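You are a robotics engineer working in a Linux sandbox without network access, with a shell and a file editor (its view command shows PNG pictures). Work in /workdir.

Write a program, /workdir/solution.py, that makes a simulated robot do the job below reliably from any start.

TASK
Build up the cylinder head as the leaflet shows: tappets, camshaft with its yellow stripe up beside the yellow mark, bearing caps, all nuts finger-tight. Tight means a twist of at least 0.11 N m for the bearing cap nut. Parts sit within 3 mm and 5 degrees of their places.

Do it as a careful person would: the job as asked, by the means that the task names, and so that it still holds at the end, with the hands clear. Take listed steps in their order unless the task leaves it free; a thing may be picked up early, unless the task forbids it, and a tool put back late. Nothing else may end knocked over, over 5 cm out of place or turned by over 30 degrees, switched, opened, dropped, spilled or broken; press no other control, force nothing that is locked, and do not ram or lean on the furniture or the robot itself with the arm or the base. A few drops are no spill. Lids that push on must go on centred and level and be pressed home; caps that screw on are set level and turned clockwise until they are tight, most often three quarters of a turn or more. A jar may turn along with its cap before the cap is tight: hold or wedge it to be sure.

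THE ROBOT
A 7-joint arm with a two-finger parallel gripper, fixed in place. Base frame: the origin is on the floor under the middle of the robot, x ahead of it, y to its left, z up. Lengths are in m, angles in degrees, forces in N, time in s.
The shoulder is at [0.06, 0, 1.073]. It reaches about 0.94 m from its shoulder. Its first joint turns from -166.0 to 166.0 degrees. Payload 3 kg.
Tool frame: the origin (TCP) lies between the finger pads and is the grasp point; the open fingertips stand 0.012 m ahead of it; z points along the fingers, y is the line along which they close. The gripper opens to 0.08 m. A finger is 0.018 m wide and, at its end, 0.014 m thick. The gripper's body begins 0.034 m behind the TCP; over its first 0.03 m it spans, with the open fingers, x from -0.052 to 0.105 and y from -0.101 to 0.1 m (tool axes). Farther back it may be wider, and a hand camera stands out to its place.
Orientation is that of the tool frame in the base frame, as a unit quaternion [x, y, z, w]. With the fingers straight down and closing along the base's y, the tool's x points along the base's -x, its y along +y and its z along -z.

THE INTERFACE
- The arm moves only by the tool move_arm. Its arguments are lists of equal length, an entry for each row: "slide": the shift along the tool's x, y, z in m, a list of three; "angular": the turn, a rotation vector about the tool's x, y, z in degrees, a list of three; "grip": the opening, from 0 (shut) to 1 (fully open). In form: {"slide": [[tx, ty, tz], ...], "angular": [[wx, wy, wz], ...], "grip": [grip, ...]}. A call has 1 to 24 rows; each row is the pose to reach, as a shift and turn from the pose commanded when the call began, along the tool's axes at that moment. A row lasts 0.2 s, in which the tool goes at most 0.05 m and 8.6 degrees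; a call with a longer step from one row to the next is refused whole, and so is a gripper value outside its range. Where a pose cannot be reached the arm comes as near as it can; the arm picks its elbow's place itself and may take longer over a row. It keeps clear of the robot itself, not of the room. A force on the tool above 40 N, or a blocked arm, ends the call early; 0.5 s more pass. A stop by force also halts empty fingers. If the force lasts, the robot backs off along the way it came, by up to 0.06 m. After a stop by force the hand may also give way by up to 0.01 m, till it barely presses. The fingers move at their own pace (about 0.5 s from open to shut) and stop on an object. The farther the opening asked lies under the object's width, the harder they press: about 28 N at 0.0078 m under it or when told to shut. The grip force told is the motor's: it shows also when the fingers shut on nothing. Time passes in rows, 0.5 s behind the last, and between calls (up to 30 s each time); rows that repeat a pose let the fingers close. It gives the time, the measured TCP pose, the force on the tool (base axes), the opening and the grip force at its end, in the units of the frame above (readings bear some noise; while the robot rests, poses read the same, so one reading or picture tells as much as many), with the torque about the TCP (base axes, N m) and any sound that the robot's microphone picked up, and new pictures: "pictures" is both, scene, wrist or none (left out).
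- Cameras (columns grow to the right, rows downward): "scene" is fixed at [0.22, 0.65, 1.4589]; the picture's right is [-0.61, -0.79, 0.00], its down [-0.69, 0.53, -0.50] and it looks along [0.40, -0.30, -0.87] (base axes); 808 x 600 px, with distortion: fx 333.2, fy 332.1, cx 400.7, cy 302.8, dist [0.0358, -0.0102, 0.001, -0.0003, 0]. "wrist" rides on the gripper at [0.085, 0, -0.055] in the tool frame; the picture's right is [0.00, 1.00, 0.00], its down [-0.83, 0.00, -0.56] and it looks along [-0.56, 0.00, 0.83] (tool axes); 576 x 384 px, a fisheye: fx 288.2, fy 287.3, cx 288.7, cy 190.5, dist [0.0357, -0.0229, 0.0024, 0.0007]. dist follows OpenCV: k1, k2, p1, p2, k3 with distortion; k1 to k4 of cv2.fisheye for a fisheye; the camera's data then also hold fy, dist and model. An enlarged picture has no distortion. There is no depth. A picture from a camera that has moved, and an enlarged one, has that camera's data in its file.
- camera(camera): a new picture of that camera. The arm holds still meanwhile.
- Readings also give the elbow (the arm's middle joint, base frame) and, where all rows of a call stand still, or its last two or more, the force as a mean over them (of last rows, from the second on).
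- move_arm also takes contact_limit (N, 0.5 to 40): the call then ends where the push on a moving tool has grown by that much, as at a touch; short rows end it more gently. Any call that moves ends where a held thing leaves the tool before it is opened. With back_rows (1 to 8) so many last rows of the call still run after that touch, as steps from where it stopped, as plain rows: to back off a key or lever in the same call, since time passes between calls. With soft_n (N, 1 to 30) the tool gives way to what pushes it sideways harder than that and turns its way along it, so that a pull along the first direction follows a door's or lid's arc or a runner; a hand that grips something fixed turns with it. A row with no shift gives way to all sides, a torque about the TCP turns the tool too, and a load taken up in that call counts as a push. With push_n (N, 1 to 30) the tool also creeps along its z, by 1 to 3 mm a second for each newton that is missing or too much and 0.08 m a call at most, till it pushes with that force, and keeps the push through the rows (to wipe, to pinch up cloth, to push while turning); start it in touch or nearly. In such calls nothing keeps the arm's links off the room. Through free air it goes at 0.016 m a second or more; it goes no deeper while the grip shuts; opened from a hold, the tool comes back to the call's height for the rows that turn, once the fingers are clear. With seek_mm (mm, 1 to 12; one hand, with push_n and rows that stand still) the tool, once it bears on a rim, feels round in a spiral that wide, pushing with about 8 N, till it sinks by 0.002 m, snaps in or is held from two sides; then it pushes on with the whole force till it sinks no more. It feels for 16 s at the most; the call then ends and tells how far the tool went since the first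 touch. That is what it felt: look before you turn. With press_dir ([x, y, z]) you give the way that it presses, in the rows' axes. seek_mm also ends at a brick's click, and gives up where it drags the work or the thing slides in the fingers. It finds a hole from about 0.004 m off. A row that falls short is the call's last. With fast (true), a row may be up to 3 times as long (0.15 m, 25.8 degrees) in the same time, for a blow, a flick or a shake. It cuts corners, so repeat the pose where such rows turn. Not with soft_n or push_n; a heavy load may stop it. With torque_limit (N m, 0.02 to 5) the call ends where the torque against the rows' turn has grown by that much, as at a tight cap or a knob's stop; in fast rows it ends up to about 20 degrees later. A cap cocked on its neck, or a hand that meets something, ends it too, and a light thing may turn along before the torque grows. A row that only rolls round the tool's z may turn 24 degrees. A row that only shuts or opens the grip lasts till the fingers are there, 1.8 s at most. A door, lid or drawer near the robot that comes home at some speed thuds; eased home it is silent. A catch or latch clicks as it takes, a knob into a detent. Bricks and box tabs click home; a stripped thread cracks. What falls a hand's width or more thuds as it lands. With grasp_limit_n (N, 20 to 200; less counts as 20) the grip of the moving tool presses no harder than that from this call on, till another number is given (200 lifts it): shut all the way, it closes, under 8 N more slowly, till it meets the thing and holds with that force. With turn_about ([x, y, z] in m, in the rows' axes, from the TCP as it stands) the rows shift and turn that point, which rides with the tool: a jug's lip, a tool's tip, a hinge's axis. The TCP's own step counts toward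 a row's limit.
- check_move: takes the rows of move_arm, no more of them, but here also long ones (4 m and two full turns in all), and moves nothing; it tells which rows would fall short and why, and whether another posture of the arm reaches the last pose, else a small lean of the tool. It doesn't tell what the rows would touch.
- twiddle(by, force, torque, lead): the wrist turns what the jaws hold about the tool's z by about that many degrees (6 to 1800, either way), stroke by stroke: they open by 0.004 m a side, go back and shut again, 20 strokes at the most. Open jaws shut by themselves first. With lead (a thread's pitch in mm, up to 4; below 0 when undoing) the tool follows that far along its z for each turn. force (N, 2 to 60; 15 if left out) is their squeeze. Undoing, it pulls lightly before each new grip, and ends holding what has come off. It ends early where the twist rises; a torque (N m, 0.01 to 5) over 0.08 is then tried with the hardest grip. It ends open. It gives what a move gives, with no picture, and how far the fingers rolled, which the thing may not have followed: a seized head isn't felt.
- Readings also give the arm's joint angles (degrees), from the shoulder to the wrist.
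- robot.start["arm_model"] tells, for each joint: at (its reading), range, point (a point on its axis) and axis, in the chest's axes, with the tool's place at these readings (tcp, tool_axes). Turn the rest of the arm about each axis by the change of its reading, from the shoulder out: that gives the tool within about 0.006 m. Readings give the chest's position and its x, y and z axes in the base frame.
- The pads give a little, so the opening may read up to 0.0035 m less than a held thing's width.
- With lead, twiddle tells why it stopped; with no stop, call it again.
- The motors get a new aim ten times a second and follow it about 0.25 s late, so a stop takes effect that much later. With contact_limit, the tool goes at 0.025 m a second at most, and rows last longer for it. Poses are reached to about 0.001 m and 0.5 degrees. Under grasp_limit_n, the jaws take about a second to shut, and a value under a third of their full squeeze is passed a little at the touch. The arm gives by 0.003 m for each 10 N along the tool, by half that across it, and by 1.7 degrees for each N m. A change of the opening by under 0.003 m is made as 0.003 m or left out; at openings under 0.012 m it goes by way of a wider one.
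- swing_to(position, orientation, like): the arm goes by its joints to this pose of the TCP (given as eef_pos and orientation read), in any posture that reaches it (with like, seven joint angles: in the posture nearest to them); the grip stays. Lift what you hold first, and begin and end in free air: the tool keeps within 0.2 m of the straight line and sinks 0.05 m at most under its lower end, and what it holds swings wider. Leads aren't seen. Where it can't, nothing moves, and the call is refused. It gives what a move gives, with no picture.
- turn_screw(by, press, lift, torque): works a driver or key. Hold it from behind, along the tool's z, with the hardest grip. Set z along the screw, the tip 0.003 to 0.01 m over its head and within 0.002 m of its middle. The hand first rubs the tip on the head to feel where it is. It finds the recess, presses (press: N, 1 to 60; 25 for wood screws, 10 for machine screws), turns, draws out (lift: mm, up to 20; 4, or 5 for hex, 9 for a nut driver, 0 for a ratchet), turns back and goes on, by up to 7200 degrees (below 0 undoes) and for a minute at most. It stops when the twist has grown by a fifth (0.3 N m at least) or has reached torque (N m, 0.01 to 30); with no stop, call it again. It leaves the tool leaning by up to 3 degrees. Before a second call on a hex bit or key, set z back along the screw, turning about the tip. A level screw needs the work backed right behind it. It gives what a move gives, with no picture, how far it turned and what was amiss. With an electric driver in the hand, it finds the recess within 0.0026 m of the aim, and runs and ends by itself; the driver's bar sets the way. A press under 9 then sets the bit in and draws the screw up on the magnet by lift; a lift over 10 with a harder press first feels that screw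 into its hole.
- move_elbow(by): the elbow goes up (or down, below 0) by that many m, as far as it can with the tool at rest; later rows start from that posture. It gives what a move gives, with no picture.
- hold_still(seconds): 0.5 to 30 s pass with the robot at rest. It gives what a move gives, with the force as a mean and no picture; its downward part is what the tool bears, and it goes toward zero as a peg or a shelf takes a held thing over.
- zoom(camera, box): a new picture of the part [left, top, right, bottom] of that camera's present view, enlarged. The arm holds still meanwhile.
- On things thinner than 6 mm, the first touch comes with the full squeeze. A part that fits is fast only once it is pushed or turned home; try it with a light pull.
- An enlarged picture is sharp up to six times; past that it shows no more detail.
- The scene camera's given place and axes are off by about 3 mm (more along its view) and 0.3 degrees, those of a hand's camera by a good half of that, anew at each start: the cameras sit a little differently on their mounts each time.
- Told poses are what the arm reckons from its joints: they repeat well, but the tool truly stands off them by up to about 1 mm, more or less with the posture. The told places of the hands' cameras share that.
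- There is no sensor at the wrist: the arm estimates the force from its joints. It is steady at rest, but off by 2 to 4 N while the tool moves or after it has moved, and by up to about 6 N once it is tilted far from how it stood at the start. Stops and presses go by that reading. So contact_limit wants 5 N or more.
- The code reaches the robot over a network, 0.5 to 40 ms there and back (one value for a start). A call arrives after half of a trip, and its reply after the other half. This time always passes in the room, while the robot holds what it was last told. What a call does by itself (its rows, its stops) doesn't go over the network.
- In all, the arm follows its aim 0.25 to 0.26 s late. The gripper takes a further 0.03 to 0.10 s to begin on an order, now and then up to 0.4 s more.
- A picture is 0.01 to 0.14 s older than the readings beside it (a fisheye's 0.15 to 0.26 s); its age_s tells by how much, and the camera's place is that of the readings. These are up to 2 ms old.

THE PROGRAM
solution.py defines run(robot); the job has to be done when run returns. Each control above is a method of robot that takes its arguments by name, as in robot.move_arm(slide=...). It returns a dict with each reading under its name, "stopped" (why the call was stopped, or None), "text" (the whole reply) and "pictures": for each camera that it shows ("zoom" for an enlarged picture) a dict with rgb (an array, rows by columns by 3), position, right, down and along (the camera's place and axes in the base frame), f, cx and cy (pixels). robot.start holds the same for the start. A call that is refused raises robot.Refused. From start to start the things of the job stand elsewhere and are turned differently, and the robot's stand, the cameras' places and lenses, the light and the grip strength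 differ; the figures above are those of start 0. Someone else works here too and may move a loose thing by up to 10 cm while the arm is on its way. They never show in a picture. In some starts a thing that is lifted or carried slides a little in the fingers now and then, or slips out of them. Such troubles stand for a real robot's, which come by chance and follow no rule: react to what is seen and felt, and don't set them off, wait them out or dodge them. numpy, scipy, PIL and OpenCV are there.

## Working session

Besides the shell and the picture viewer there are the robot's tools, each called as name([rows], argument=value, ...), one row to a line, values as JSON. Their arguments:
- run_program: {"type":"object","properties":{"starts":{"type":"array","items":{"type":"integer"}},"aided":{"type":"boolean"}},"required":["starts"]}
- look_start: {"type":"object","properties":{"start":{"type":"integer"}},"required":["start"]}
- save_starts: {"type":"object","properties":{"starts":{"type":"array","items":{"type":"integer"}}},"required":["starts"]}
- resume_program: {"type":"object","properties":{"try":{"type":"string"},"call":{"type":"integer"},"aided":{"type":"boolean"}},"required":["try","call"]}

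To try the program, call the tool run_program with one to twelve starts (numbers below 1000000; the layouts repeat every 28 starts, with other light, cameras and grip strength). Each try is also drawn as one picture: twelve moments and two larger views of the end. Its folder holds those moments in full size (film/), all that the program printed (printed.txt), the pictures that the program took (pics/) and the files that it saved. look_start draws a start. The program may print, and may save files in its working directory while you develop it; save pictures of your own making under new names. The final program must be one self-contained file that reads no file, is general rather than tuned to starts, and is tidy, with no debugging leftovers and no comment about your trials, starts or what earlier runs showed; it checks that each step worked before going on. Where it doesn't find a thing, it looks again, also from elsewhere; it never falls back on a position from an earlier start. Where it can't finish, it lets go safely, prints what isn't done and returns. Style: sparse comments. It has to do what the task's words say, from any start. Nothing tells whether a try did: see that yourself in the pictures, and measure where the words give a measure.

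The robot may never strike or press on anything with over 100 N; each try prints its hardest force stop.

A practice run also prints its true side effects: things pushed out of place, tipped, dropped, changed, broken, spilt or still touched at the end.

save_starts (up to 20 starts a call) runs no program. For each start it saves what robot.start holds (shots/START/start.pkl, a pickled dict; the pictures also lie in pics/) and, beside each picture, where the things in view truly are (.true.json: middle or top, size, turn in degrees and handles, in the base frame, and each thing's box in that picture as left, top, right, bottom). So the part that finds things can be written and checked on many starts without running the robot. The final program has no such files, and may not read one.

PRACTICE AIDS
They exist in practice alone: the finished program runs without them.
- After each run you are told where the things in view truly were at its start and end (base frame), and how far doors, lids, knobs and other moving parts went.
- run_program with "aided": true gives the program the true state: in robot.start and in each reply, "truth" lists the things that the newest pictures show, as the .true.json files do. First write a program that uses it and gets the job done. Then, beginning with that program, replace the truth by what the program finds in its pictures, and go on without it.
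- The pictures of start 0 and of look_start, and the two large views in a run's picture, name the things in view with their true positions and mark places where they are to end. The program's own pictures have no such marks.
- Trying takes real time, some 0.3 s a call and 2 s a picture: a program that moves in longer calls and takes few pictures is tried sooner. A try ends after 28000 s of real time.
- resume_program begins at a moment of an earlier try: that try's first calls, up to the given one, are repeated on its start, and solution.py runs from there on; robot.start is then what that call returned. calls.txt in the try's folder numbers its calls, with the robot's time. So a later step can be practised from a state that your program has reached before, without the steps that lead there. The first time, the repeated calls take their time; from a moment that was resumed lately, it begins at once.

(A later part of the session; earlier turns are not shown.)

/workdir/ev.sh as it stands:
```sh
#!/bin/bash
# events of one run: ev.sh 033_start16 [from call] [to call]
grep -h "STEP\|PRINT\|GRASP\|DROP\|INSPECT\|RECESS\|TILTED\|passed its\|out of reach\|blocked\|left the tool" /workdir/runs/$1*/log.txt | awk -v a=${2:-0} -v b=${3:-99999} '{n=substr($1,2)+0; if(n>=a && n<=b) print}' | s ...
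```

run_program(starts=[57,65,82,86,91,97], aided=true)

```text
start 57: the program ran to its end; ended at 846 s after 493 calls; force stops 0; side effects: none; picture: runs/041_start57/film.png
truly, at the start (base frame, m): large silver tappet middle [0.198, 0.621, 0.757], turned -45.0 degrees; small black tappet middle [0.249, 0.57, 0.757], turned -45.0 degrees; large silver tappet middle [0.297, 0.619, 0.757], turned -45.0 degrees; small black tappet middle [0.246, 0.669, 0.757], turned -45.0 degrees; large silver tappet middle [0.294, 0.718, 0.757], turned -45.0 degrees; small black tappet middle [0.345, 0.667, 0.757], turned -45.0 degrees; camshaft middle [0.382, 0.366, 0.769], turned -37.0 degrees; bearing cap middle [0.722, 0.413, 0.754], turned -39.0 degrees; bearing cap middle [0.762, 0.377, 0.754], turned -44.0 degrees; bearing cap middle [0.803, 0.342, 0.754], turned -40.0 degrees; bearing cap nut middle [0.669, 0.353, 0.749], turned -41.0 degrees; bearing cap nut middle [0.636, 0.316, 0.749], turned -32.0 degrees; bearing cap nut middle [0.71, 0.317, 0.749], turned -24.0 degrees; bearing cap nut middle [0.676, 0.28, 0.749], turned -15.0 degrees; bearing cap nut middle [0.75, 0.282, 0.749], turned -7.0 degrees; bearing cap nut middle [0.717, 0.244, 0.749], turned 2.0 degrees
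truly, at the end (base frame, m): small black tappet middle [0.503, 0.462, 0.82], turned -119.0 degrees; large silver tappet middle [0.462, 0.503, 0.82], turned 100.0 degrees; large silver tappet middle [0.391, 0.574, 0.82], turned -79.0 degrees; small black tappet middle [0.573, 0.391, 0.82], turned -124.0 degrees; camshaft middle [0.472, 0.493, 0.848], turned -45.0 degrees; bearing cap middle [0.412, 0.553, 0.859], turned 135.0 degrees; bearing cap middle [0.482, 0.482, 0.859], turned -45.0 degrees; bearing cap middle [0.553, 0.412, 0.859], turned -45.0 degrees; bearing cap nut middle [0.57, 0.429, 0.881], turned -15.0 degrees; bearing cap nut middle [0.536, 0.395, 0.881], turned -15.0 degrees; bearing cap nut middle [0.429, 0.57, 0.881], turned -15.0 degrees; bearing cap nut middle [0.395, 0.536, 0.881], turned 45.0 degrees; bearing cap nut middle [0.499, 0.499, 0.881], turned -15.0 degrees; bearing cap nut middle [0.465, 0.465, 0.881], turned 44.0 degrees; bearing cap tray middle [0.727, 0.337, 0.746], turned -41.0 degrees; camshaft rest middle [0.395, 0.357, 0.754], turned -37.0 degrees
large tappet 2: a large tappet slipped out of the fingers
large tappet 3: a large tappet slipped out of the fingers
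small tappet 3: a small tappet slipped out of the fingers
bearing cap 1: a bearing cap slipped out of the fingers
nut 3: a nut slipped out of the fingers
nut 5: a nut slipped out of the fingers
nut 6: a nut slipped out of the fingers
real 610 cpu 56 loose 0 fitted 16

start 65: the program ran to its end; ended at 446 s after 248 calls; force stops 0; side effects: none; picture: runs/041_start65/film.png
truly, at the start (base frame, m): large silver tappet middle [0.131, 0.651, 0.757], turned -36.0 degrees; small black tappet middle [0.189, 0.609, 0.757], turned -36.0 degrees; large silver tappet middle [0.229, 0.664, 0.757], turned -36.0 degrees; small black tappet middle [0.171, 0.706, 0.757], turned -36.0 degrees; large silver tappet middle [0.211, 0.761, 0.757], turned -36.0 degrees; small black tappet middle [0.269, 0.719, 0.757], turned -36.0 degrees; camshaft middle [0.379, 0.392, 0.769], turned -35.0 degrees; bearing cap middle [0.691, 0.309, 0.754], turned -52.0 degrees; bearing cap middle [0.723, 0.266, 0.754], turned -57.0 degrees; bearing cap middle [0.755, 0.222, 0.754], turned -53.0 degrees; bearing cap nut middle [0.627, 0.261, 0.749], turned -54.0 degrees; bearing cap nut middle [0.586, 0.232, 0.749], turned -45.0 degrees; bearing cap nut middle [0.659, 0.218, 0.749], turned -37.0 degrees; bearing cap nut middle [0.618, 0.188, 0.749], turned -28.0 degrees; bearing cap nut middle [0.691, 0.175, 0.749], turned -20.0 degrees; bearing cap nut middle [0.651, 0.145, 0.749], turned -11.0 degrees
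truly, at the end (base frame, m): large silver tappet middle [0.532, 0.503, 0.82], turned -170.0 degrees; small black tappet middle [0.432, 0.603, 0.82], turned -71.0 degrees; large silver tappet middle [0.391, 0.644, 0.82], turned -102.0 degrees; large silver tappet middle [0.462, 0.574, 0.82], turned -79.0 degrees; small black tappet middle [0.574, 0.462, 0.82], turned -80.0 degrees; camshaft middle [0.406, 0.44, 0.758], turned -39.0 degrees; bearing cap middle [0.691, 0.309, 0.754], turned -52.0 degrees; bearing cap middle [0.723, 0.266, 0.754], turned -57.0 degrees; bearing cap middle [0.755, 0.222, 0.754], turned -53.0 degrees; bearing cap nut middle [0.627, 0.261, 0.749], turned -54.0 degrees; bearing cap nut middle [0.586, 0.232, 0.749], turned -45.0 degrees; bearing cap nut middle [0.659, 0.218, 0.749], turned -37.0 degrees; bearing cap nut middle [0.618, 0.188, 0.749], turned -28.0 degrees; bearing cap nut middle [0.691, 0.175, 0.749], turned -20.0 degrees; bearing cap nut middle [0.651, 0.145, 0.749], turned -11.0 degrees; camshaft rest middle [0.391, 0.383, 0.754], turned -35.0 degrees
small tappet 1: a small tappet slipped out of the fingers
camshaft: a camshaft slipped out of the fingers
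Stopped: the camshaft lies where the hand cannot take it. Not done: camshaft, bearing cap 1, bearing cap 2, bearing cap 3, nut 1, nut 2, nut 3, nut 4, nut 5, nut 6, going round the nuts.
real 320 cpu 32 loose 10 fitted 6

start 82: the program ran to its end; ended at 645 s after 359 calls; force stops 0; side effects: ch cam rest on the floor; picture: runs/041_start82/film.png
truly, at the start (base frame, m): large silver tappet middle [0.603, 0.51, 0.757], turned -105.0 degrees; small black tappet middle [0.585, 0.44, 0.757], turned -105.0 degrees; large silver tappet middle [0.651, 0.423, 0.757], turned -105.0 degrees; small black tappet middle [0.669, 0.493, 0.757], turned -105.0 degrees; large silver tappet middle [0.735, 0.476, 0.757], turned -105.0 degrees; small black tappet middle [0.717, 0.406, 0.757], turned -105.0 degrees; camshaft middle [0.546, 0.138, 0.769], turned -78.0 degrees; bearing cap middle [0.849, -0.213, 0.754], turned -94.0 degrees; bearing cap middle [0.843, -0.266, 0.754], turned -99.0 degrees; bearing cap middle [0.838, -0.32, 0.754], turned -95.0 degrees; bearing cap nut middle [0.769, -0.205, 0.749], turned -96.0 degrees; bearing cap nut middle [0.72, -0.2, 0.749], turned -87.0 degrees; bearing cap nut middle [0.764, -0.258, 0.749], turned -79.0 degrees; bearing cap nut middle [0.714, -0.253, 0.749], turned -70.0 degrees; bearing cap nut middle [0.758, -0.312, 0.749], turned -62.0 degrees; bearing cap nut middle [0.709, -0.307, 0.749], turned -53.0 degrees
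truly, at the end (base frame, m): large silver tappet middle [0.732, 0.229, 0.82], turned -145.0 degrees; small black tappet middle [0.732, 0.171, 0.82], turned -146.0 degrees; large silver tappet middle [0.732, 0.029, 0.82], turned -118.0 degrees; large silver tappet middle [0.732, 0.129, 0.82], turned -131.0 degrees; small black tappet middle [0.732, 0.071, 0.82], turned -134.0 degrees; camshaft middle [0.506, 0.104, 0.757], turned -64.0 degrees; bearing cap middle [0.849, -0.213, 0.754], turned -94.0 degrees; bearing cap middle [0.843, -0.266, 0.754], turned -99.0 degrees; bearing cap middle [0.838, -0.32, 0.754], turned -95.0 degrees; bearing cap nut middle [0.769, -0.205, 0.749], turned -96.0 degrees; bearing cap nut middle [0.72, -0.2, 0.749], turned -87.0 degrees; bearing cap nut middle [0.764, -0.258, 0.749], turned -79.0 degrees; bearing cap nut middle [0.714, -0.253, 0.749], turned -70.0 degrees; bearing cap nut middle [0.758, -0.312, 0.749], turned -62.0 degrees; bearing cap nut middle [0.709, -0.307, 0.749], turned -53.0 degrees; tappet tray middle [0.66, 0.458, 0.746], turned -105.0 degrees
small tappet 1: a small tappet slipped out of the fingers
camshaft: a camshaft slipped out of the fingers
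camshaft: a camshaft slipped out of the fingers
camshaft: a camshaft slipped out of the fingers
camshaft: a camshaft slipped out of the fingers
camshaft: a camshaft slipped out of the fingers
camshaft: a camshaft slipped out of the fingers
Stopped: camshaft failed repeatedly. Not done: camshaft, bearing cap 1, bearing cap 2, bearing cap 3, nut 1, nut 2, nut 3, nut 4, nut 5, nut 6, going round the nuts.
real 415 cpu 42 loose 9 fitted 6

start 86: the program ran to its end; ended at 814 s after 475 calls; force stops 0; side effects: none; picture: runs/041_start86/film.png
truly, at the start (base frame, m): large silver tappet middle [0.669, 0.407, 0.757], turned -108.0 degrees; small black tappet middle [0.646, 0.338, 0.757], turned -108.0 degrees; large silver tappet middle [0.71, 0.317, 0.757], turned -108.0 degrees; small black tappet middle [0.733, 0.385, 0.757], turned -108.0 degrees; large silver tappet middle [0.798, 0.364, 0.757], turned -108.0 degrees; small black tappet middle [0.775, 0.295, 0.757], turned -108.0 degrees; camshaft middle [0.55, 0.048, 0.769], turned -92.0 degrees; bearing cap middle [0.705, -0.287, 0.754], turned -68.0 degrees; bearing cap middle [0.723, -0.338, 0.754], turned -73.0 degrees; bearing cap middle [0.741, -0.388, 0.754], turned -69.0 degrees; bearing cap nut middle [0.63, -0.314, 0.749], turned -70.0 degrees; bearing cap nut middle [0.583, -0.33, 0.749], turned -61.0 degrees; bearing cap nut middle [0.648, -0.364, 0.749], turned -53.0 degrees; bearing cap nut middle [0.601, -0.381, 0.749], turned -44.0 degrees; bearing cap nut middle [0.666, -0.415, 0.749], turned -36.0 degrees; bearing cap nut middle [0.619, -0.432, 0.749], turned -27.0 degrees
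truly, at the end (base frame, m): large silver tappet middle [0.732, 0.029, 0.82], turned -138.0 degrees; small black tappet middle [0.732, 0.071, 0.82], turned -136.0 degrees; small black tappet middle [0.732, -0.029, 0.82], turned -142.0 degrees; small black tappet middle [0.732, -0.129, 0.82], turned -149.0 degrees; camshaft middle [0.732, 0.015, 0.848], turned -90.0 degrees; bearing cap middle [0.732, -0.001, 0.859], turned -90.0 degrees; bearing cap middle [0.732, -0.1, 0.859], turned -90.0 degrees; bearing cap middle [0.732, 0.1, 0.859], turned -90.0 degrees; bearing cap nut middle [0.708, 0.1, 0.881], turned 0.0 degrees; bearing cap nut middle [0.756, 0.1, 0.881], turned -60.0 degrees; bearing cap nut middle [0.756, -0.1, 0.881], turned 0.0 degrees; bearing cap nut middle [0.708, -0.1, 0.881], turned 0.0 degrees; bearing cap nut middle [0.756, 0.0, 0.881], turned 0.0 degrees; bearing cap nut middle [0.708, 0.0, 0.881], turned 0.0 degrees; camshaft rest middle [0.55, 0.033, 0.754], turned -92.0 degrees; bearing cap tray middle [0.672, -0.356, 0.746], turned -70.0 degrees
large tappet 1: a large tappet slipped out of the fingers
small tappet 1: a small tappet slipped out of the fingers
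small tappet 3: a small tappet slipped out of the fingers
bearing cap 1: a bearing cap slipped out of the fingers
bearing cap 2: a bearing cap slipped out of the fingers
bearing cap 3: a bearing cap slipped out of the fingers
nut 5: a nut slipped out of the fingers
real 559 cpu 56 loose 0 fitted 16

start 91: the program ran to its end; ended at 327 s after 179 calls; force stops 0; side effects: none; picture: runs/041_start91/film.png
truly, at the start (base frame, m): large silver tappet middle [0.214, 0.724, 0.757], turned -73.0 degrees; small black tappet middle [0.235, 0.656, 0.757], turned -73.0 degrees; large silver tappet middle [0.3, 0.675, 0.757], turned -73.0 degrees; small black tappet middle [0.279, 0.744, 0.757], turned -73.0 degrees; large silver tappet middle [0.345, 0.763, 0.757], turned -73.0 degrees; small black tappet middle [0.365, 0.694, 0.757], turned -73.0 degrees; camshaft middle [0.443, 0.385, 0.769], turned -40.0 degrees; bearing cap middle [0.75, 0.29, 0.754], turned -49.0 degrees; bearing cap middle [0.784, 0.248, 0.754], turned -54.0 degrees; bearing cap middle [0.818, 0.206, 0.754], turned -50.0 degrees; bearing cap nut middle [0.688, 0.24, 0.749], turned -51.0 degrees; bearing cap nut middle [0.649, 0.208, 0.749], turned -42.0 degrees; bearing cap nut middle [0.722, 0.198, 0.749], turned -34.0 degrees; bearing cap nut middle [0.683, 0.166, 0.749], turned -25.0 degrees; bearing cap nut middle [0.756, 0.156, 0.749], turned -17.0 degrees; bearing cap nut middle [0.717, 0.124, 0.749], turned -8.0 degrees
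truly, at the end (base frame, m): large silver tappet middle [0.568, 0.538, 0.82], turned -107.0 degrees; small black tappet middle [0.538, 0.568, 0.82], turned -97.0 degrees; large silver tappet middle [0.497, 0.609, 0.82], turned -99.0 degrees; small black tappet middle [0.609, 0.497, 0.82], turned -95.0 degrees; large silver tappet middle [0.639, 0.467, 0.82], turned -100.0 degrees; small black tappet middle [0.68, 0.426, 0.82], turned -108.0 degrees; camshaft middle [0.491, 0.439, 0.758], turned -44.0 degrees; bearing cap middle [0.75, 0.29, 0.754], turned -49.0 degrees; bearing cap middle [0.784, 0.248, 0.754], turned -54.0 degrees; bearing cap middle [0.818, 0.206, 0.754], turned -50.0 degrees; bearing cap nut middle [0.688, 0.24, 0.749], turned -51.0 degrees; bearing cap nut middle [0.649, 0.208, 0.749], turned -42.0 degrees; bearing cap nut middle [0.722, 0.198, 0.749], turned -34.0 degrees; bearing cap nut middle [0.683, 0.166, 0.749], turned -25.0 degrees; bearing cap nut middle [0.756, 0.156, 0.749], turned -17.0 degrees; bearing cap nut middle [0.717, 0.124, 0.749], turned -8.0 degrees
large tappet 1: a large tappet slipped out of the fingers
small tappet 1: a small tappet slipped out of the fingers
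camshaft: a camshaft slipped out of the fingers
Stopped: the camshaft lies where the hand cannot take it. Not done: camshaft, bearing cap 1, bearing cap 2, bearing cap 3, nut 1, nut 2, nut 3, nut 4, nut 5, nut 6, going round the nuts.
real 246 cpu 29 loose 10 fitted 6

start 97: the program ran to its end; ended at 488 s after 249 calls; force stops 2, the hardest at 62 N; side effects: ch tappet on the floor; picture: runs/041_start97/film.png
truly, at the start (base frame, m): large silver tappet middle [0.459, 0.561, 0.757], turned -117.0 degrees; small black tappet middle [0.426, 0.497, 0.757], turned -117.0 degrees; large silver tappet middle [0.487, 0.466, 0.757], turned -117.0 degrees; small black tappet middle [0.52, 0.53, 0.757], turned -117.0 degrees; large silver tappet middle [0.58, 0.499, 0.757], turned -117.0 degrees; small black tappet middle [0.547, 0.435, 0.757], turned -117.0 degrees; camshaft middle [0.427, 0.17, 0.769], turned -94.0 degrees; bearing cap middle [0.653, -0.158, 0.754], turned -89.0 degrees; bearing cap middle [0.652, -0.212, 0.754], turned -94.0 degrees; bearing cap middle [0.651, -0.266, 0.754], turned -90.0 degrees; bearing cap nut middle [0.573, -0.156, 0.749], turned -91.0 degrees; bearing cap nut middle [0.523, -0.156, 0.749], turned -82.0 degrees; bearing cap nut middle [0.572, -0.21, 0.749], turned -74.0 degrees; bearing cap nut middle [0.522, -0.21, 0.749], turned -65.0 degrees; bearing cap nut middle [0.572, -0.264, 0.749], turned -57.0 degrees; bearing cap nut middle [0.522, -0.264, 0.749], turned -48.0 degrees
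truly, at the end (base frame, m): large silver tappet middle [0.582, 0.179, 0.82], turned -157.0 degrees; large silver tappet middle [0.582, 0.279, 0.82], turned -147.0 degrees; small black tappet middle [0.582, 0.121, 0.82], turned -167.0 degrees; large silver tappet middle [0.582, 0.079, 0.82], turned -161.0 degrees; small black tappet middle [0.582, 0.221, 0.82], turned -158.0 degrees; camshaft middle [0.427, 0.17, 0.769], turned -94.0 degrees; bearing cap middle [0.653, -0.158, 0.754], turned -89.0 degrees; bearing cap middle [0.652, -0.212, 0.754], turned -94.0 degrees; bearing cap middle [0.651, -0.266, 0.754], turned -90.0 degrees; bearing cap nut middle [0.573, -0.156, 0.749], turned -91.0 degrees; bearing cap nut middle [0.523, -0.156, 0.749], turned -82.0 degrees; bearing cap nut middle [0.572, -0.21, 0.749], turned -74.0 degrees; bearing cap nut middle [0.522, -0.21, 0.749], turned -65.0 degrees; bearing cap nut middle [0.572, -0.264, 0.749], turned -57.0 degrees; bearing cap nut middle [0.522, -0.264, 0.749], turned -48.0 degrees; camshaft rest middle [0.426, 0.155, 0.754], turned -94.0 degrees
large tappet 1: a large tappet slipped out of the fingers
small tappet 3: a small tappet slipped out of the fingers
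small tappet 3: the arm was stopped on its way
small tappet 3: the arm was stopped on its way
small tappet 3: the arm was stopped on its way
small tappet 3: the arm was stopped on its way
small tappet 3: the arm was stopped on its way
Stopped: small tappet 3 failed repeatedly. Not done: small tappet 3, camshaft, bearing cap 1, bearing cap 2, bearing cap 3, nut 1, nut 2, nut 3, nut 4, nut 5, nut 6, going round the nuts.
real 323 cpu 59 loose 10 fitted 5
```

```bash
cd /workdir && for d in runs/0[1-3]*; do if ! grep -q "DROP_P\|'drop'" $d/solution.py 2>/dev/null; then n=$(grep -c "STEP" $d/log.txt 2>/dev/null); echo "$(basename $d) steps=$n $(grep -h "slipped" $d/printed.txt | sed 's/:.*//' | tr '\n' ',')"; fi; done | awk '$2!="steps=0" && $2!="steps="'; for s in 65 82 91; do echo == $s; ./ev.sh 041_start$s 0 999 170 | grep -A30 "STEP 6"; done
```

```text
019_start6 steps=4 
020_start6 steps=13 
023_start0 steps=7 
023_start1 steps=7 
023_start2 steps=7 
024_start0 steps=10 
024_start1 steps=5 
024_start2 steps=16 
024_start3 steps=16 large tappet,
024_start4 steps=16 camshaft,
024_start5 steps=16 
024_start7 steps=3 
024_start8 steps=16 
026_start10 steps=9 
027_start10 steps=3 a nut slipped out of the fingers,
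028_start10 steps=16 
028_start12 steps=16 
028_start13 steps=16 
028_start14 steps=16 
028_start15 steps=8 
028_start16 steps=6 small tappet,
028_start17 steps=10 bearing cap,
028_start18 steps=16 
028_start19 steps=16 
028_start20 steps=7 
035_start22 steps=1 
037_start27 steps=16 
037_start31 steps=16 
037_start32 steps=16 
037_start39 steps=16 
037_start44 steps=16 
037_start45 steps=16 
037_start48 steps=16 
037_start50 steps=16 
037_start52 steps=16 
037_start54 steps=16 bearing cap 1,
038_start44 steps=1 
039_start16 steps=17 
039_start17 steps=17 
039_start22 steps=17 
039_start24 steps=17 large tappet 2,
039_start26 steps=17 large tappet 3,small tappet 1,small tappet 3,
039_start3 steps=17 camshaft,
039_start4 steps=17 small tappet 3,
== 65
[218] STEP 6 camshaft () call 218
[228] DROP 5
[229] PRINT camshaft: a camshaft slipped out of the fingers
[232] TILTED camshaft [0.406, 0.44, 0.758] -39.0 11
[232] INSPECT [0.46, 0.574] [] missing [0, 0, 0, 0]
[246] PRINT Stopped: the camshaft lies where the hand cannot take it. Not done: camshaft, cap 1, cap 2, cap 3, nut 1, nut 2, nut 3, nut 4, nut 5, nut 6, going round the n
== 82
[220] STEP 6 camshaft () call 220
[230] DROP 4
[231] PRINT camshaft: a camshaft slipped out of the fingers
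[234] TILTED camshaft [0.482, 0.091, 0.756] -64.0 119
[234] INSPECT [0.732, 0.132] [] missing [0, 0, 0, 0]
[256]   mv 5  [0.4741, 0.1047, 0.7899] F [-0.8, -0.3, 0.1] Mz -0.07 w 0.0 16.5 j [4, 18, 9, 155, 1, -4, -105] elb 1.35 STOP stopped in row 4: the held thing left the tool
[256] PRINT camshaft: a camshaft slipped out of the fingers
[259] TILTED camshaft [0.486, 0.093, 0.756] -65.0 121
[259] INSPECT [0.474, 0.105] [] missing [0, 0, 0, 0]
[281]   mv 5  [0.4781, 0.107, 0.7907] F [-2.9, 0.6, -1.2] Mz -0.08 w 0.0 17.1 j [34, 19, -9, 149, 58, 4, -147] elb 1.34 STOP stopped in row 4: the held thing left the too
[281] PRINT camshaft: a camshaft slipped out of the fingers
[284] TILTED camshaft [0.491, 0.096, 0.756] -65.0 123
[284] INSPECT [0.478, 0.107] [] missing [0, 0, 0, 0]
[304]   mv 5  [0.4837, 0.1093, 0.7911] F [-1.5, 0.2, 0.2] Mz -0.19 w 0.0 18.3 j [36, 20, -12, 148, 58, 5, -148] elb 1.34 STOP stopped in row 4: the held thing left the to
[304] PRINT camshaft: a camshaft slipped out of the fingers
[307] TILTED camshaft [0.496, 0.098, 0.756] -64.0 124
[307] INSPECT [0.484, 0.109] [] missing [0, 0, 0, 0]
[329]   mv 5  [0.4886, 0.1116, 0.7915] F [-2.7, 1.6, -1.7] Mz -0.17 w 0.0 14.9 j [4, 19, 8, 152, -9, -1, -96] elb 1.35 STOP stopped in row 4: the held thing left the tool
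[329] PRINT camshaft: a camshaft slipped out of the fingers
[332] TILTED camshaft [0.501, 0.102, 0.757] -63.0 125
[332] INSPECT [0.489, 0.112] [] missing [0, 0, 0, 0]
[354]   mv 5  [0.4936, 0.1153, 0.7911] F [-1.7, 2.1, -1.4] Mz -0.32 w 0.0 15.9 j [32, 20, -8, 147, 49, 4, -142] elb 1.34 STOP stopped in row 4: the held thing left the to
[354] PRINT camshaft: a camshaft slipped out of the fingers
[357] TILTED camshaft [0.506, 0.104, 0.757] -64.0 125
[357] INSPECT [0.494, 0.115] [] missing [0, 0, 0, 0]
[357] PRINT Stopped: camshaft failed repeatedly. Not done: camshaft, cap 1, cap 2, cap 3, nut 1, nut 2, nut 3, nut 4, nut 5, nut 6, going round the nuts.
== 91
[149] STEP 6 camshaft () call 149
[159] DROP 5
[160] PRINT camshaft: a camshaft slipped out of the fingers
[163] TILTED camshaft [0.491, 0.439, 0.758] -44.0 12
[163] INSPECT [0.567, 0.54] [] missing [0, 0, 0, 0]
[177] PRINT Stopped: the camshaft lies where the hand cannot take it. Not done: camshaft, cap 1, cap 2, cap 3, nut 1, nut 2, nut 3, nut 4, nut 5, nut 6, going round the n
```

```bash
cd /workdir && ./ev.sh 041_start97 0 999 200 | grep -A50 "STEP 5"; ./ev.sh 041_start65 0 170 150
```

```text
[116] STEP 5 small 3 ['small', 129] call 116
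[118] GRASP small [485.0, 561.0, 757.0] lies 0 final True tilt 0 askew 0 shift 0.0 w 28.0 room 50.0 err [0.0, -0.0, 0.2] yaw -3.0 tt 0
[122] DROP 2
[123] PRINT small 3: a small slipped out of the fingers
[126] TILTED small black [0.502, 0.61, 0.013] -80.0 180
[126] INSPECT [0.544, 0.466] ['small'] missing [0, 1, 0, 0]
[142] INSPECT [0.326, 0.144] ['small'] missing [0, 1, 0, 0]
[143]   mv 24  [0.8702, -0.0335, 0.9857] F [0.9, -3.9, -1.9] Mz -0.04 w 0.0799 0.0 j [-19, 50, 27, 64, -24, 56, 10] elb 1.22 STOP stopped in row 23: the force on the tool passed its limit at 59 N (the
[143] PRINT small 3: the arm was stopped on its way
[146] INSPECT [0.87, -0.034] [] missing [0, 1, 0, 0]
[162] INSPECT [0.326, 0.144] ['small'] missing [0, 1, 0, 0]
[163]   mv 12  [0.2868, 0.0464, 0.9639] F [0.5, -1.9, -0.6] Mz -0.17 w 0.0799 0.1 j [34, -52, -27, 174, -21, 66, 17] elb 1.33  ['out of reach, approached as far as the arm can: row 5 (row 5: joint 4 a
[163] PRINT small 3: the arm was stopped on its way
[165]   mv 9  [0.2628, 0.0418, 0.9973] F [0.7, -1.1, -1.1] Mz -0.16 w 0.0799 0.1 j [53, -80, -44, 174, -40, 88, 37] elb 1.19  ["out of reach, approached as far as the arm can: row 2 (row 2: the arm wo
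[183] INSPECT [0.326, 0.142] ['small'] missing [0, 1, 0, 0]
[184]   mv 12  [0.2858, 0.0458, 0.9635] F [-0.4, -0.5, -0.5] Mz -0.07 w 0.0799 0.1 j [38, -54, -33, 174, -26, 68, 22] elb 1.32  ['out of reach, approached as far as the arm can: row 5 (row 5: joint 4 
[184] PRINT small 3: the arm was stopped on its way
[186]   mv 9  [0.2628, 0.0418, 0.9973] F [0.4, -1.7, -0.5] Mz -0.15 w 0.0799 0.1 j [52, -79, -43, 174, -39, 88, 36] elb 1.19  ["out of reach, approached as far as the arm can: row 2 (row 2: the arm wo
[204] INSPECT [0.52, 0.39] ['small'] missing [0, 0, 0, 0]
[220] INSPECT [0.326, 0.142] ['small'] missing [0, 1, 0, 0]
[221]   mv 24  [0.8673, -0.0343, 0.9448] F [1.6, -1.6, -1.3] Mz -0.13 w 0.0799 0.0 j [-19, 52, 27, 67, -25, 52, 11] elb 1.21 STOP stopped in row 24: the force on the tool passed its limit at 62 N (the
[221] PRINT small 3: the arm was stopped on its way
[224] INSPECT [0.867, -0.034] [] missing [0, 1, 0, 0]
[240] INSPECT [0.326, 0.142] ['small'] missing [0, 1, 0, 0]
[242] INSPECT [0.394, 0.454] ['small'] missing [0, 1, 0, 0]
[243]   mv 24  [0.3187, 0.0441, 0.9485] F [0.8, -2.2, -2.0] Mz -0.09 w 0.0799 0.1 j [58, -75, -62, 174, -62, 76, 44] elb 1.19  ["out of reach, approached as far as the arm can: row 16 (row 16: the arm
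[243] PRINT small 3: the arm was stopped on its way
[247]   mv 16  [0.3017, 0.0415, 1.0025] F [0.6, -1.6, -0.8] Mz -0.26 w 0.0799 0.1 j [-51, -98, 53, 174, 64, 103, -90] elb 1.08  ['out of reach, approached as far as the arm can: row 9 (row 9: joint 2,
[247] PRINT Stopped: small 3 failed repeatedly. Not done: small 3, camshaft, cap 1, cap 2, cap 3, nut 1, nut 2, nut 3, nut 4, nut 5, nut 6, going round the nuts.
[29] INSPECT [0.189, 0.693] [] missing [0, 0, 3, 6]
[31] INSPECT [0.723, 0.266] [] missing [0, 0, 0, 0]
[31] STEP 0 large 1 ['large', -129] call 31
[34] GRASP large [131.0, 651.0, 757.0] lies 0 final True tilt 0 askew 0 shift 0.0 w 33.0 room 17.4 err [-0.0, 0.3, -0.1] yaw -4.0 tt 0
[39] DROP forced flip
[47] GRASP large [229.0, 664.0, 757.0] lies 0 final True tilt 0 askew 0 shift 0.0 w 33.0 room 20.6 err [0.0, -0.2, -0.1] yaw -4.0 tt 0
[52] RECESS large False err [0.8, -0.1, 0.7] yaw -4.0 tt 0
[59] STEP 1 large 2 ['large', -29] call 59
[61] GRASP large [210.0, 761.0, 757.0] lies 0 final True tilt 0 askew 0 shift 0.0 w 33.0 room 18.5 err [-0.6, 0.4, -0.1] yaw -4.0 tt 0
[66] RECESS large False err [0.7, -0.3, 0.6] yaw -4.0 tt 0
[73] STEP 2 large 3 ['large', 71] call 73
[75] GRASP large [21.0, 739.0, 753.0] lies 180 final False tilt -20 askew 110 shift 0.0 w 33.0 room 21.8 err [0.2, 0.5, -0.1] yaw -3.0 tt 0
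[81] TILTED large silver [0.022, 0.738, 0.785] 27.0 70
[87] TILTED large silver [0.022, 0.73, 0.757] -7.0 90
[87] GRASP large [21.0, 729.0, 756.0] lies 90 final False tilt -10 askew 30 shift 0.0 w 33.0 room 44.9 err [-0.7, -1.2, -0.6] yaw -1.3 tt 90
[93] TILTED large silver [0.022, 0.739, 0.786] -67.0 150
[99] TILTED large silver [0.025, 0.725, 0.753] -41.0 180
[99] GRASP large [24.0, 725.0, 753.0] lies 0 final True tilt 0 askew 0 shift 0.0 w 33.0 room 44.7 err [-0.6, 0.2, -0.1] yaw 1.0 tt 180
[104] TILTED large silver [0.025, 0.725, 0.783] -41.0 180
[104] RECESS large True err [-0.4, 0.4, 0.6] yaw 1.0 tt 180
[106] TILTED large silver [0.022, 0.737, 0.778] -41.0 180
[112] TILTED large silver [0.028, 0.681, 0.753] -36.0 180
[114] INSPECT [0.022, 0.738] ['large'] missing [0, 0, 0, 0]
[116] GRASP large [27.0, 681.0, 753.0] lies 0 final True tilt 0 askew 0 shift 0.0 w 33.0 room 40.9 err [-0.6, -0.2, -0.1] yaw -4.0 tt 180
[121] TILTED large silver [0.027, 0.681, 0.782] -36.0 180
[121] RECESS large True err [0.7, -0.3, 0.6] yaw -4.0 tt 180
[123] TILTED large silver [0.022, 0.738, 0.779] -36.0 180
[129] TILTED large silver [0.022, 0.738, 0.753] -35.0 180
[129] GRASP large [22.0, 738.0, 753.0] lies 180 final False tilt -20 askew 110 shift 0.0 w 33.0 room 20.5 err [0.1, -0.1, -0.1] yaw -5.0 tt 180
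[141] TILTED large silver [0.019, 0.73, 0.757] -7.0 90
[141] GRASP large [18.0, 728.0, 756.0] lies 94 final False tilt -10 askew 34 shift 0.0 w 33.0 room 47.1 err [-0.6, -2.0, -1.0] yaw 1.2 tt 90
[153] GRASP large [22.0, 721.0, 754.0] lies 2 final True tilt 0 askew 0 shift 0.0 w 33.0 room 46.1 err [-0.0, 0.1, 0.7] yaw 2.1 tt 0
[158] RECESS large False err [-0.5, -0.3, 0.1] yaw 2.1 tt 0
[166] STEP 3 small 1 ['small', -71] call 166
[168] GRASP small [189.0, 609.0, 757.0] lies 0 final True tilt 0 askew 0 shift 0.0 w 28.0 room 19.1 err [0.2, -0.1, -0.1] yaw -4.0 tt 0
```

```bash
cd /workdir && for d in runs/024_start4 runs/039_start3; do echo == $d; grep -B9 -A6 "PRINT camshaft" $d/log.txt | cut -c1-170; done; for d in runs/0[34]*; do grep -h -A400 "STEP 6 " $d/log.txt | grep -B400 -m1 "STEP 7\|Stopped" | grep "DROP\|TILTED cam\|Stopped" | cut -c1-80 | tr '\n' '|' | sed "s/^\(.\)/$(basename $d) \1/"; echo; done | grep DROP
```

```text
== runs/024_start4
[143 280s]    zoom
[143 280s] fit camshaft [310.9, 305.2, 768.3] yaw -48.79 tilt 0.2 moved [0.2, 0.2, -0.7] [-0.0, 0.4, -0.1] share 0.62 err [0.4, 0.2, -0.8] yaw 0.2 true tilt 0
[144 285s]   mv 18  [0.2908, 0.3286, 0.8178] F [-1.8, 0.6, 0.8] Mz 0.22 w 0.0431 0.0 j7 -67.5 elb 1.37  
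[145 285s]    zoom
[145 285s] fit camshaft [310.9, 305.1, 769.2] yaw -48.71 tilt 0.3 moved [0.0, -0.0, 1.0] [0.0, 0.0, 0.1] share 0.68 err [0.3, 0.1, 0.2] yaw 0.3 true tilt 0
[146 286s]   mv 3  [0.29, 0.3278, 0.799] F [-0.7, -0.1, 0.8] Mz 0.27 w 0.0431 0.1 j7 -63.9 elb 1.36  
[147 288s]   mv 8 {'contact_limit': 6.0} [0.2901, 0.328, 0.7742] F [-0.6, -0.5, 0.3] Mz 0.27 w 0.0431 0.1 j7 -60.0 elb 1.35  
[148 289s]   mv 3  [0.2901, 0.3279, 0.7742] F [-0.6, -0.7, 0.3] Mz 0.24 w 0.0297 20.1 j7 -60.0 elb 1.35  
[149 291s]   mv 5  [0.2906, 0.3282, 0.8039] F [-0.2, 0.0, -1.1] Mz 0.18 w 0.0 15.1 j7 -64.0 elb 1.37 STOP stopped in row 5: the held thing left the tool; the commanded po
[149 291s] PRINT camshaft: a camshaft slipped out of the fingers
[150 292s]   mv 2  [0.2899, 0.3279, 0.8488] F [-1.2, 0.3, -0.6] Mz -0.15 w 0.0 15.4 j7 -72.7 elb 1.39  
[151 296s]   mv 17  [0.3024, 0.3472, 0.9889] F [0.5, 1.4, 1.9] Mz -0.08 w 0.0795 0.1 j7 1.0 elb 1.38  
[152 296s]    zoom
[152 296s] fit large tappet [253.0, 388.7, 752.7] yaw 0.00 tilt 0.0 moved [-0.1, -1.0, 0.0] [0.0, 0.0, 0.0] share 0.51 err [-103.0, -149.3, -67.3] yaw 0.0 true tilt 0
[152 296s] fit large tappet [311.5, 299.1, 752.7] yaw 0.00 tilt 0.0 moved [-0.1, 0.9, 0.0] [0.0, 0.0, 0.0] share 0.54 err [-114.5, -167.9, -67.3] yaw 3.0 true tilt 0
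[152 296s] fit large tappet [383.9, 222.9, 752.7] yaw 0.00 tilt 0.0 moved [0.3, -0.3, 0.0] [0.0, 0.0, 0.0] share 0.5 err [-113.1, -174.1, -67.3] yaw -1.0 true tilt 0
--
[206 386s]   mv 6  [0.4249, 0.4689, 0.8979] F [0.3, 0.4, -6.5] Mz 0.17 w 0.0297 20.4 j7 -72.5 elb 1.33  
[207 386s]    camera
[207 386s] fit camshaft [445.9, 448.3, 889.9] yaw -44.84 tilt 1.7 moved [-1.4, -0.1, 3.0] [-0.0, -1.8, 0.3] share 0.73 err [-0.5, 0.5, -0.6] yaw 0.2 true tilt 2
[207 386s] fit camshaft [445.9, 448.3, 889.9] yaw -44.83 tilt 1.7 moved [-1.4, -0.1, -0.0] [0.0, -1.8, 0.3] share 0.75 err [-0.5, 0.5, -0.6] yaw 0.2 true tilt 2
[208 387s]   mv 3  [0.4253, 0.467, 0.8737] F [-0.3, 0.7, -5.5] Mz 0.07 w 0.0297 20.1 j7 -69.4 elb 1.32  
[209 388s]   mv 3  [0.4253, 0.4667, 0.8712] F [0.5, 0.8, -5.3] Mz 0.11 w 0.0297 19.8 j7 -69.2 elb 1.32  
[210 390s]   mv 6 {'contact_limit': 8} [0.4261, 0.4673, 0.8552] F [-0.4, -0.4, -6.0] Mz 0.18 w 0.0297 19.8 j7 -68.3 elb 1.31 STOP stopped in row 6: the force on the tool 
[211 391s]   mv 3  [0.4261, 0.4673, 0.8552] F [0.4, -0.5, -0.9] Mz 0.09 w 0.0417 0.0 j7 -68.3 elb 1.31  
[212 393s]   mv 5  [0.4259, 0.4673, 0.9002] F [-0.9, -0.6, 0.0] Mz 0.04 w 0.0417 0.0 j7 -70.8 elb 1.33  
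[212 393s] PRINT camshaft: the camshaft does not lie home with its stripe up
[213 394s]   mv 2  [0.4266, 0.4671, 0.945] F [-0.7, 0.6, -0.1] Mz 0.04 w 0.0417 0.0 j7 -73.3 elb 1.35  
[214 397s]   mv 16  [0.4382, 0.4851, 0.9889] F [0.0, -0.2, 0.7] Mz -0.02 w 0.0798 0.1 j7 5.7 elb 1.27  
[215 397s]    zoom
[215 397s] fit large tappet [421.7, 587.3, 752.7] yaw 0.00 tilt 0.0 moved [-1.2, -0.0, 0.0] [0.0, 0.0, 0.0] share 0.46 err [65.7, 49.3, -67.3] yaw -1.0 true tilt 0
[215 397s] fit large tappet [400.3, 392.0, 752.7] yaw 0.00 tilt 0.0 moved [-0.1, -0.3, 0.0] [0.0, 0.0, 0.0] share 0.51 err [-25.7, -75.0, -67.3] yaw 3.0 true tilt 0
[215 397s] fit large tappet [510.0, 499.7, 752.7] yaw 0.00 tilt 0.0 moved [0.1, -0.6, 0.0] [0.0, 0.0, 0.0] share 0.51 err [84.0, 32.7, -67.3] yaw 3.0 true tilt 0
== runs/039_start3
[158 291s] fit camshaft [217.8, 311.6, 769.2] yaw -45.03 tilt 0.9 moved [0.0, 0.1, -0.2] [0.0, 0.1, -0.1] share 0.66 
[159 295s]   mv 19  [0.1963, 0.3334, 0.8189] F [1.5, -0.7, 0.0] Mz 0.04 w 0.0428 0.0 j [57, 6, 10, 156, 6, 28, -74] elb 1.38  
[160 295s]    zoom
[160 295s] fit camshaft [217.7, 311.7, 769.6] yaw -45.10 tilt 1.0 moved [-0.2, -0.0, 0.4] [-0.0, 0.0, -0.1] share 0.56 
[161 296s]   mv 3  [0.1969, 0.3344, 0.799] F [0.3, 0.3, 0.1] Mz -0.03 w 0.0428 0.0 j [57, 10, 10, 155, 6, 25, -74] elb 1.37  
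[162 298s]   mv 8 {'contact_limit': 6.0} [0.1967, 0.3344, 0.774] F [0.9, -0.4, -0.5] Mz -0.06 w 0.0428 0.1 j [57, 15, 9, 154, 4, 21, -73] elb 1.36  
[163 300s]   mv 3  [0.1966, 0.3342, 0.774] F [0.8, 0.0, -0.3] Mz -0.07 w 0.0295 38.0 j [57, 15, 9, 155, 4, 20, -73] elb 1.36  
[164 301s]   mv 5  [0.1966, 0.3344, 0.8039] F [1.0, 0.6, -7.9] Mz -0.09 w 0.0295 38.5 j [56, 9, 10, 156, 6, 25, -73] elb 1.37  
[165 303s]   mv 13  [0.1964, 0.3343, 0.9171] F [0.9, 0.5, -1.4] Mz -0.21 w 0.0 27.4 j [55, -12, 12, 155, 9, 46, -75] elb 1.4 STOP stopped in row 4: the held thing left th
[165 303s] PRINT camshaft: a camshaft slipped out of the fingers
[166 304s]   mv 2  [0.1961, 0.334, 0.9628] F [1.7, -0.1, -1.4] Mz -0.26 w 0.0 27.9 j [55, -18, 11, 153, 9, 55, -75] elb 1.4  
[167 307s]   mv 14  [0.2036, 0.3546, 0.9889] F [2.9, 2.1, -1.0] Mz -0.26 w 0.0796 0.1 j [45, -4, 22, 134, 1, 80, -1] elb 1.39  
[168 307s]    zoom
[168 307s] INSPECT [0.196, 0.334] [] missing [0, 0, 0, 0]
[169 312s]   mv 22  [-0.2088, 0.5356, 1.078] F [0.8, -2.8, 0.2] Mz -0.05 w 0.0796 0.1 j [75, 16, 54, 105, -38, 74, -67] elb 1.36  
[170 312s]    camera
040_start69 [195 370s] DROP 4|[199 377s] TILTED camshaft [0.43, 0.169, 0.769] -93.0 16|
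040_start77 [172 319s] DROP 0|
040_start79 [135 242s] DROP 3|
041_start65 [228 411s] DROP 5|[232 418s] TILTED camshaft [0.406, 0.44, 0.758] -39.0 11|[246 444s] PRINT Stopped: the camshaft lies where the hand cannot take it. Not d|
041_start82 [230 411s] DROP 4|[234 418s] TILTED camshaft [0.482, 0.091, 0.756] -64.0 119|[259 463s] TILTED camshaft [0.486, 0.093, 0.756] -65.0 121|[284 510s] TILTED camshaft [0.491, 0.096, 0.756] -65.0 123|[307 551s] TILTED camshaft [0.496, 0.098, 0.756] -64.0 124|[332 597s] TILTED camshaft [0.501, 0.102, 0.757] -63.0 125|[357 643s] TILTED camshaft [0.506, 0.104, 0.757] -64.0 125|[357 643s] PRINT Stopped: camshaft failed repeatedly. Not done: camshaft, bearin|
041_start91 [159 291s] DROP 5|[163 299s] TILTED camshaft [0.491, 0.439, 0.758] -44.0 12|[177 324s] PRINT Stopped: the camshaft lies where the hand cannot take it. Not d|
```

```bash
cd /workdir && for d in runs/024_start3 runs/027_start10 runs/028_start16 runs/028_start17 runs/037_start54 runs/039_start24 runs/039_start26 runs/039_start4; do echo == $d; grep -B5 "PRINT.*slipped" $d/log.txt | grep "mv" | cut -c1-75,110-220 | tail -12; done
```

```text
== runs/024_start3
[36 87s]   mv 3  [0.06, 0.6815, 0.7958] F [0.0, 0.8, -0.7] Mz -0.06 w 0.049
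[37 89s]   mv 8 {'contact_limit': 6.0} [0.0604, 0.6824, 0.7698] F [0.3, -0.7.9 elb 1.22  
[38 91s]   mv 3  [0.0604, 0.6824, 0.7698] F [0.2, -0.7, 0.6] Mz 0.15 w 0.03
[39 92s]   mv 5  [0.0605, 0.6825, 0.8] F [0.5, 0.4, -1.0] Mz 0.03 w 0.0317 
[40 94s]   mv 19  [0.0886, 0.6717, 0.9283] F [-0.2, 0.3, 0.4] Mz 0.15 w 0.0ed in row 6: the held thing left the tool; the commanded pose is now the measured one ['heard: thud']
== runs/027_start10
[222 382s]   mv 3  [0.501, 0.5001, 0.8992] F [-0.4, -0.2, 0.3] Mz -0.12 w 0
[223 383s]   mv 4 {'contact_limit': 6} [0.5013, 0.4999, 0.8943] F [0.0, 0.169.9 elb 1.28 STOP stopped in row 3: the force on the tool changed by as much as was asked; the commanded pos 
[224 387s]   mv 3 {'push_n': 8.0, 'seek_mm': 3.0} [0.5013, 0.4999, 0.8941] 22 29.3 j7 -70.1 elb 1.28 STOP stopped in row 3: it sank and bears again, or is held from two sides; the comman
[225 388s]   mv 2  [0.5015, 0.4995, 0.9396] F [-0.8, 0.4, -1.8] Mz -0.26 w pped in row 2: the held thing left the tool; the commanded pose is now the measured one 
== runs/028_start16
[126 234s]   mv 3  [0.1204, 0.8125, 0.7898] F [-0.8, 3.0, 1.3] Mz 0.11 w 0.
[127 237s]   mv 8 {'contact_limit': 6.0} [0.1195, 0.8126, 0.765] F [-1.6, 1-2.6 elb 1.09  
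[128 238s]   mv 3  [0.1195, 0.8127, 0.7652] F [-2.2, 1.3, 1.6] Mz -0.13 w 0
[129 240s]   mv 5  [0.1198, 0.8125, 0.7946] F [-0.9, 0.1, -0.9] Mz -0.05 w 
[130 241s]   mv 15  [0.1198, 0.8129, 0.924] F [-0.4, 3.0, 1.0] Mz -0.01 w 0ped in row 4: the held thing left the tool; the commanded pose is now the measured one 
== runs/028_start17
[169 312s]   mv 3  [0.6049, 0.278, 0.7884] F [0.5, 0.0, -0.9] Mz 0.05 w 0.0
[170 314s]   mv 7 {'contact_limit': 6.0} [0.6058, 0.2778, 0.7655] F [2.2, 0107.6 elb 1.26  
[171 315s]   mv 3  [0.6059, 0.2779, 0.7656] F [2.2, 0.8, 1.0] Mz 0.14 w 0.0
[172 316s]   mv 5  [0.6052, 0.2778, 0.7952] F [0.3, 1.0, -0.8] Mz -0.04 w 0
[173 318s]   mv 16  [0.5706, 0.357, 0.9292] F [1.7, 1.1, -1.2] Mz -0.19 w 0pped in row 7: the held thing left the tool; the commanded pose is now the measured one ['heard: thud']
== runs/037_start54
[149 264s]   mv 3  [0.8506, -0.2129, 0.7846] F [0.7, 0.3, -0.6] Mz 0.09 w 033, -29] elb 1.13  
[150 266s]   mv 7 {'contact_limit': 6.0} [0.8508, -0.2127, 0.762] F [-0.2,  [-4, 69, -17, 62, 33, 32, -29] elb 1.11  
[151 267s]   mv 3  [0.8509, -0.2126, 0.7623] F [-0.8, -0.5, 0.8] Mz -0.11 w3, 33, -29] elb 1.11  
[152 268s]   mv 5  [0.8509, -0.2125, 0.7916] F [0.3, -0.1, -0.8] Mz -0.12 w34, -29] elb 1.13 STOP stopped in row 5: the held thing left the tool; the commanded pose is now the measured o
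== runs/039_start24
[47 106s]   mv 3  [0.3473, 0.7201, 0.7962] F [1.5, 1.1, 0.2] Mz 0.03 w 0.04 -186] elb 1.11  
[48 108s]   mv 8 {'contact_limit': 6.0} [0.3465, 0.7205, 0.7722] F [0.2, 1., 74, 40, 56, -44, 63, -187] elb 1.1  
[49 109s]   mv 3  [0.3466, 0.7205, 0.7723] F [0.2, 1.7, 1.8] Mz 0.02 w 0.03, -187] elb 1.1  
[50 110s]   mv 5  [0.3466, 0.7207, 0.8023] F [0.5, 1.7, 0.1] Mz -0.15 w 0.05, -186] elb 1.12  
[51 112s]   mv 24  [0.3459, 0.7205, 0.9003] F [0.8, 1.1, -0.3] Mz -0.01 w 0, -187] elb 1.17 STOP stopped in row 4: the held thing left the tool; the commanded pose is now the measured on
== runs/039_start26
[63 127s]   mv 8 {'contact_limit': 6.0} [0.736, 0.4773, 0.7657] F [0.9, -1. 74, 27, 57, -46, 39, -143] elb 1.09  
[64 129s]   mv 3  [0.7361, 0.4772, 0.7658] F [1.9, -1.3, 2.4] Mz 0.3 w 0.03, -143] elb 1.09  
[65 130s]   mv 5  [0.736, 0.4767, 0.7957] F [1.4, -1.8, 0.1] Mz 0.24 w 0.03, -143] elb 1.12  
[66 131s]   mv 24  [0.7364, 0.477, 0.9254] F [1.3, 0.1, 1.9] Mz 0.01 w 0.0 145] elb 1.18 STOP stopped in row 4: the held thing left the tool; the commanded pose is now the measured one 
[101 193s]   mv 3  [0.5843, 0.441, 0.7961] F [0.6, -0.3, 1.4] Mz 0.12 w 0.0, -70] elb 1.21  
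[102 195s]   mv 8 {'contact_limit': 6.0} [0.5854, 0.4416, 0.7708] F [-0.7, [13, 55, 32, 90, -37, 46, -69] elb 1.2  
[103 196s]   mv 3  [0.5854, 0.4417, 0.7708] F [-0.2, -1.1, 1.4] Mz 0.17 w 0 46, -69] elb 1.2  
[104 197s]   mv 5  [0.5851, 0.4417, 0.8009] F [0.1, -0.1, 0.7] Mz -0.08 w 0, -70] elb 1.22 STOP stopped in row 4: the held thing left the tool; the commanded pose is now the measured one
[216 383s]   mv 5  [0.5374, -0.1573, 0.7924] F [0.1, -0.7, 1.2] Mz 0.13 w 0, 21, -160] elb 1.33  
[217 385s]   mv 8 {'contact_limit': 6.0} [0.5375, -0.1563, 0.7676] F [0.3, [-29, 28, 9, 135, -12, 18, -159] elb 1.31  
[218 386s]   mv 3  [0.5377, -0.1572, 0.7676] F [0.2, -0.7, 0.2] Mz 0.13 w 0, 18, -159] elb 1.31  
[219 388s]   mv 5  [0.5369, -0.1566, 0.7969] F [0.6, -1.4, -0.1] Mz -0.06 w, 21, -160] elb 1.33 STOP stopped in row 5: the held thing left the tool; the commanded pose is now the measure
== runs/039_start4
[129 239s]   mv 3  [0.0712, 0.7182, 0.7928] F [-0.2, 0.1, -0.3] Mz 0.24 w 052, -73] elb 1.19  
[130 241s]   mv 8 {'contact_limit': 6.0} [0.0716, 0.7182, 0.7677] F [0.6, -[65, 60, 31, 80, -36, 50, -72] elb 1.17  
[131 243s]   mv 3  [0.0715, 0.7181, 0.7676] F [0.6, -0.1, -0.2] Mz 0.21 w 0 50, -72] elb 1.17  
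[132 244s]   mv 5  [0.0714, 0.7179, 0.7975] F [-0.6, 0.4, -0.2] Mz 0.01 w 0, -73] elb 1.19 STOP stopped in row 5: the held thing left the tool; the commanded pose is now the measured one
```

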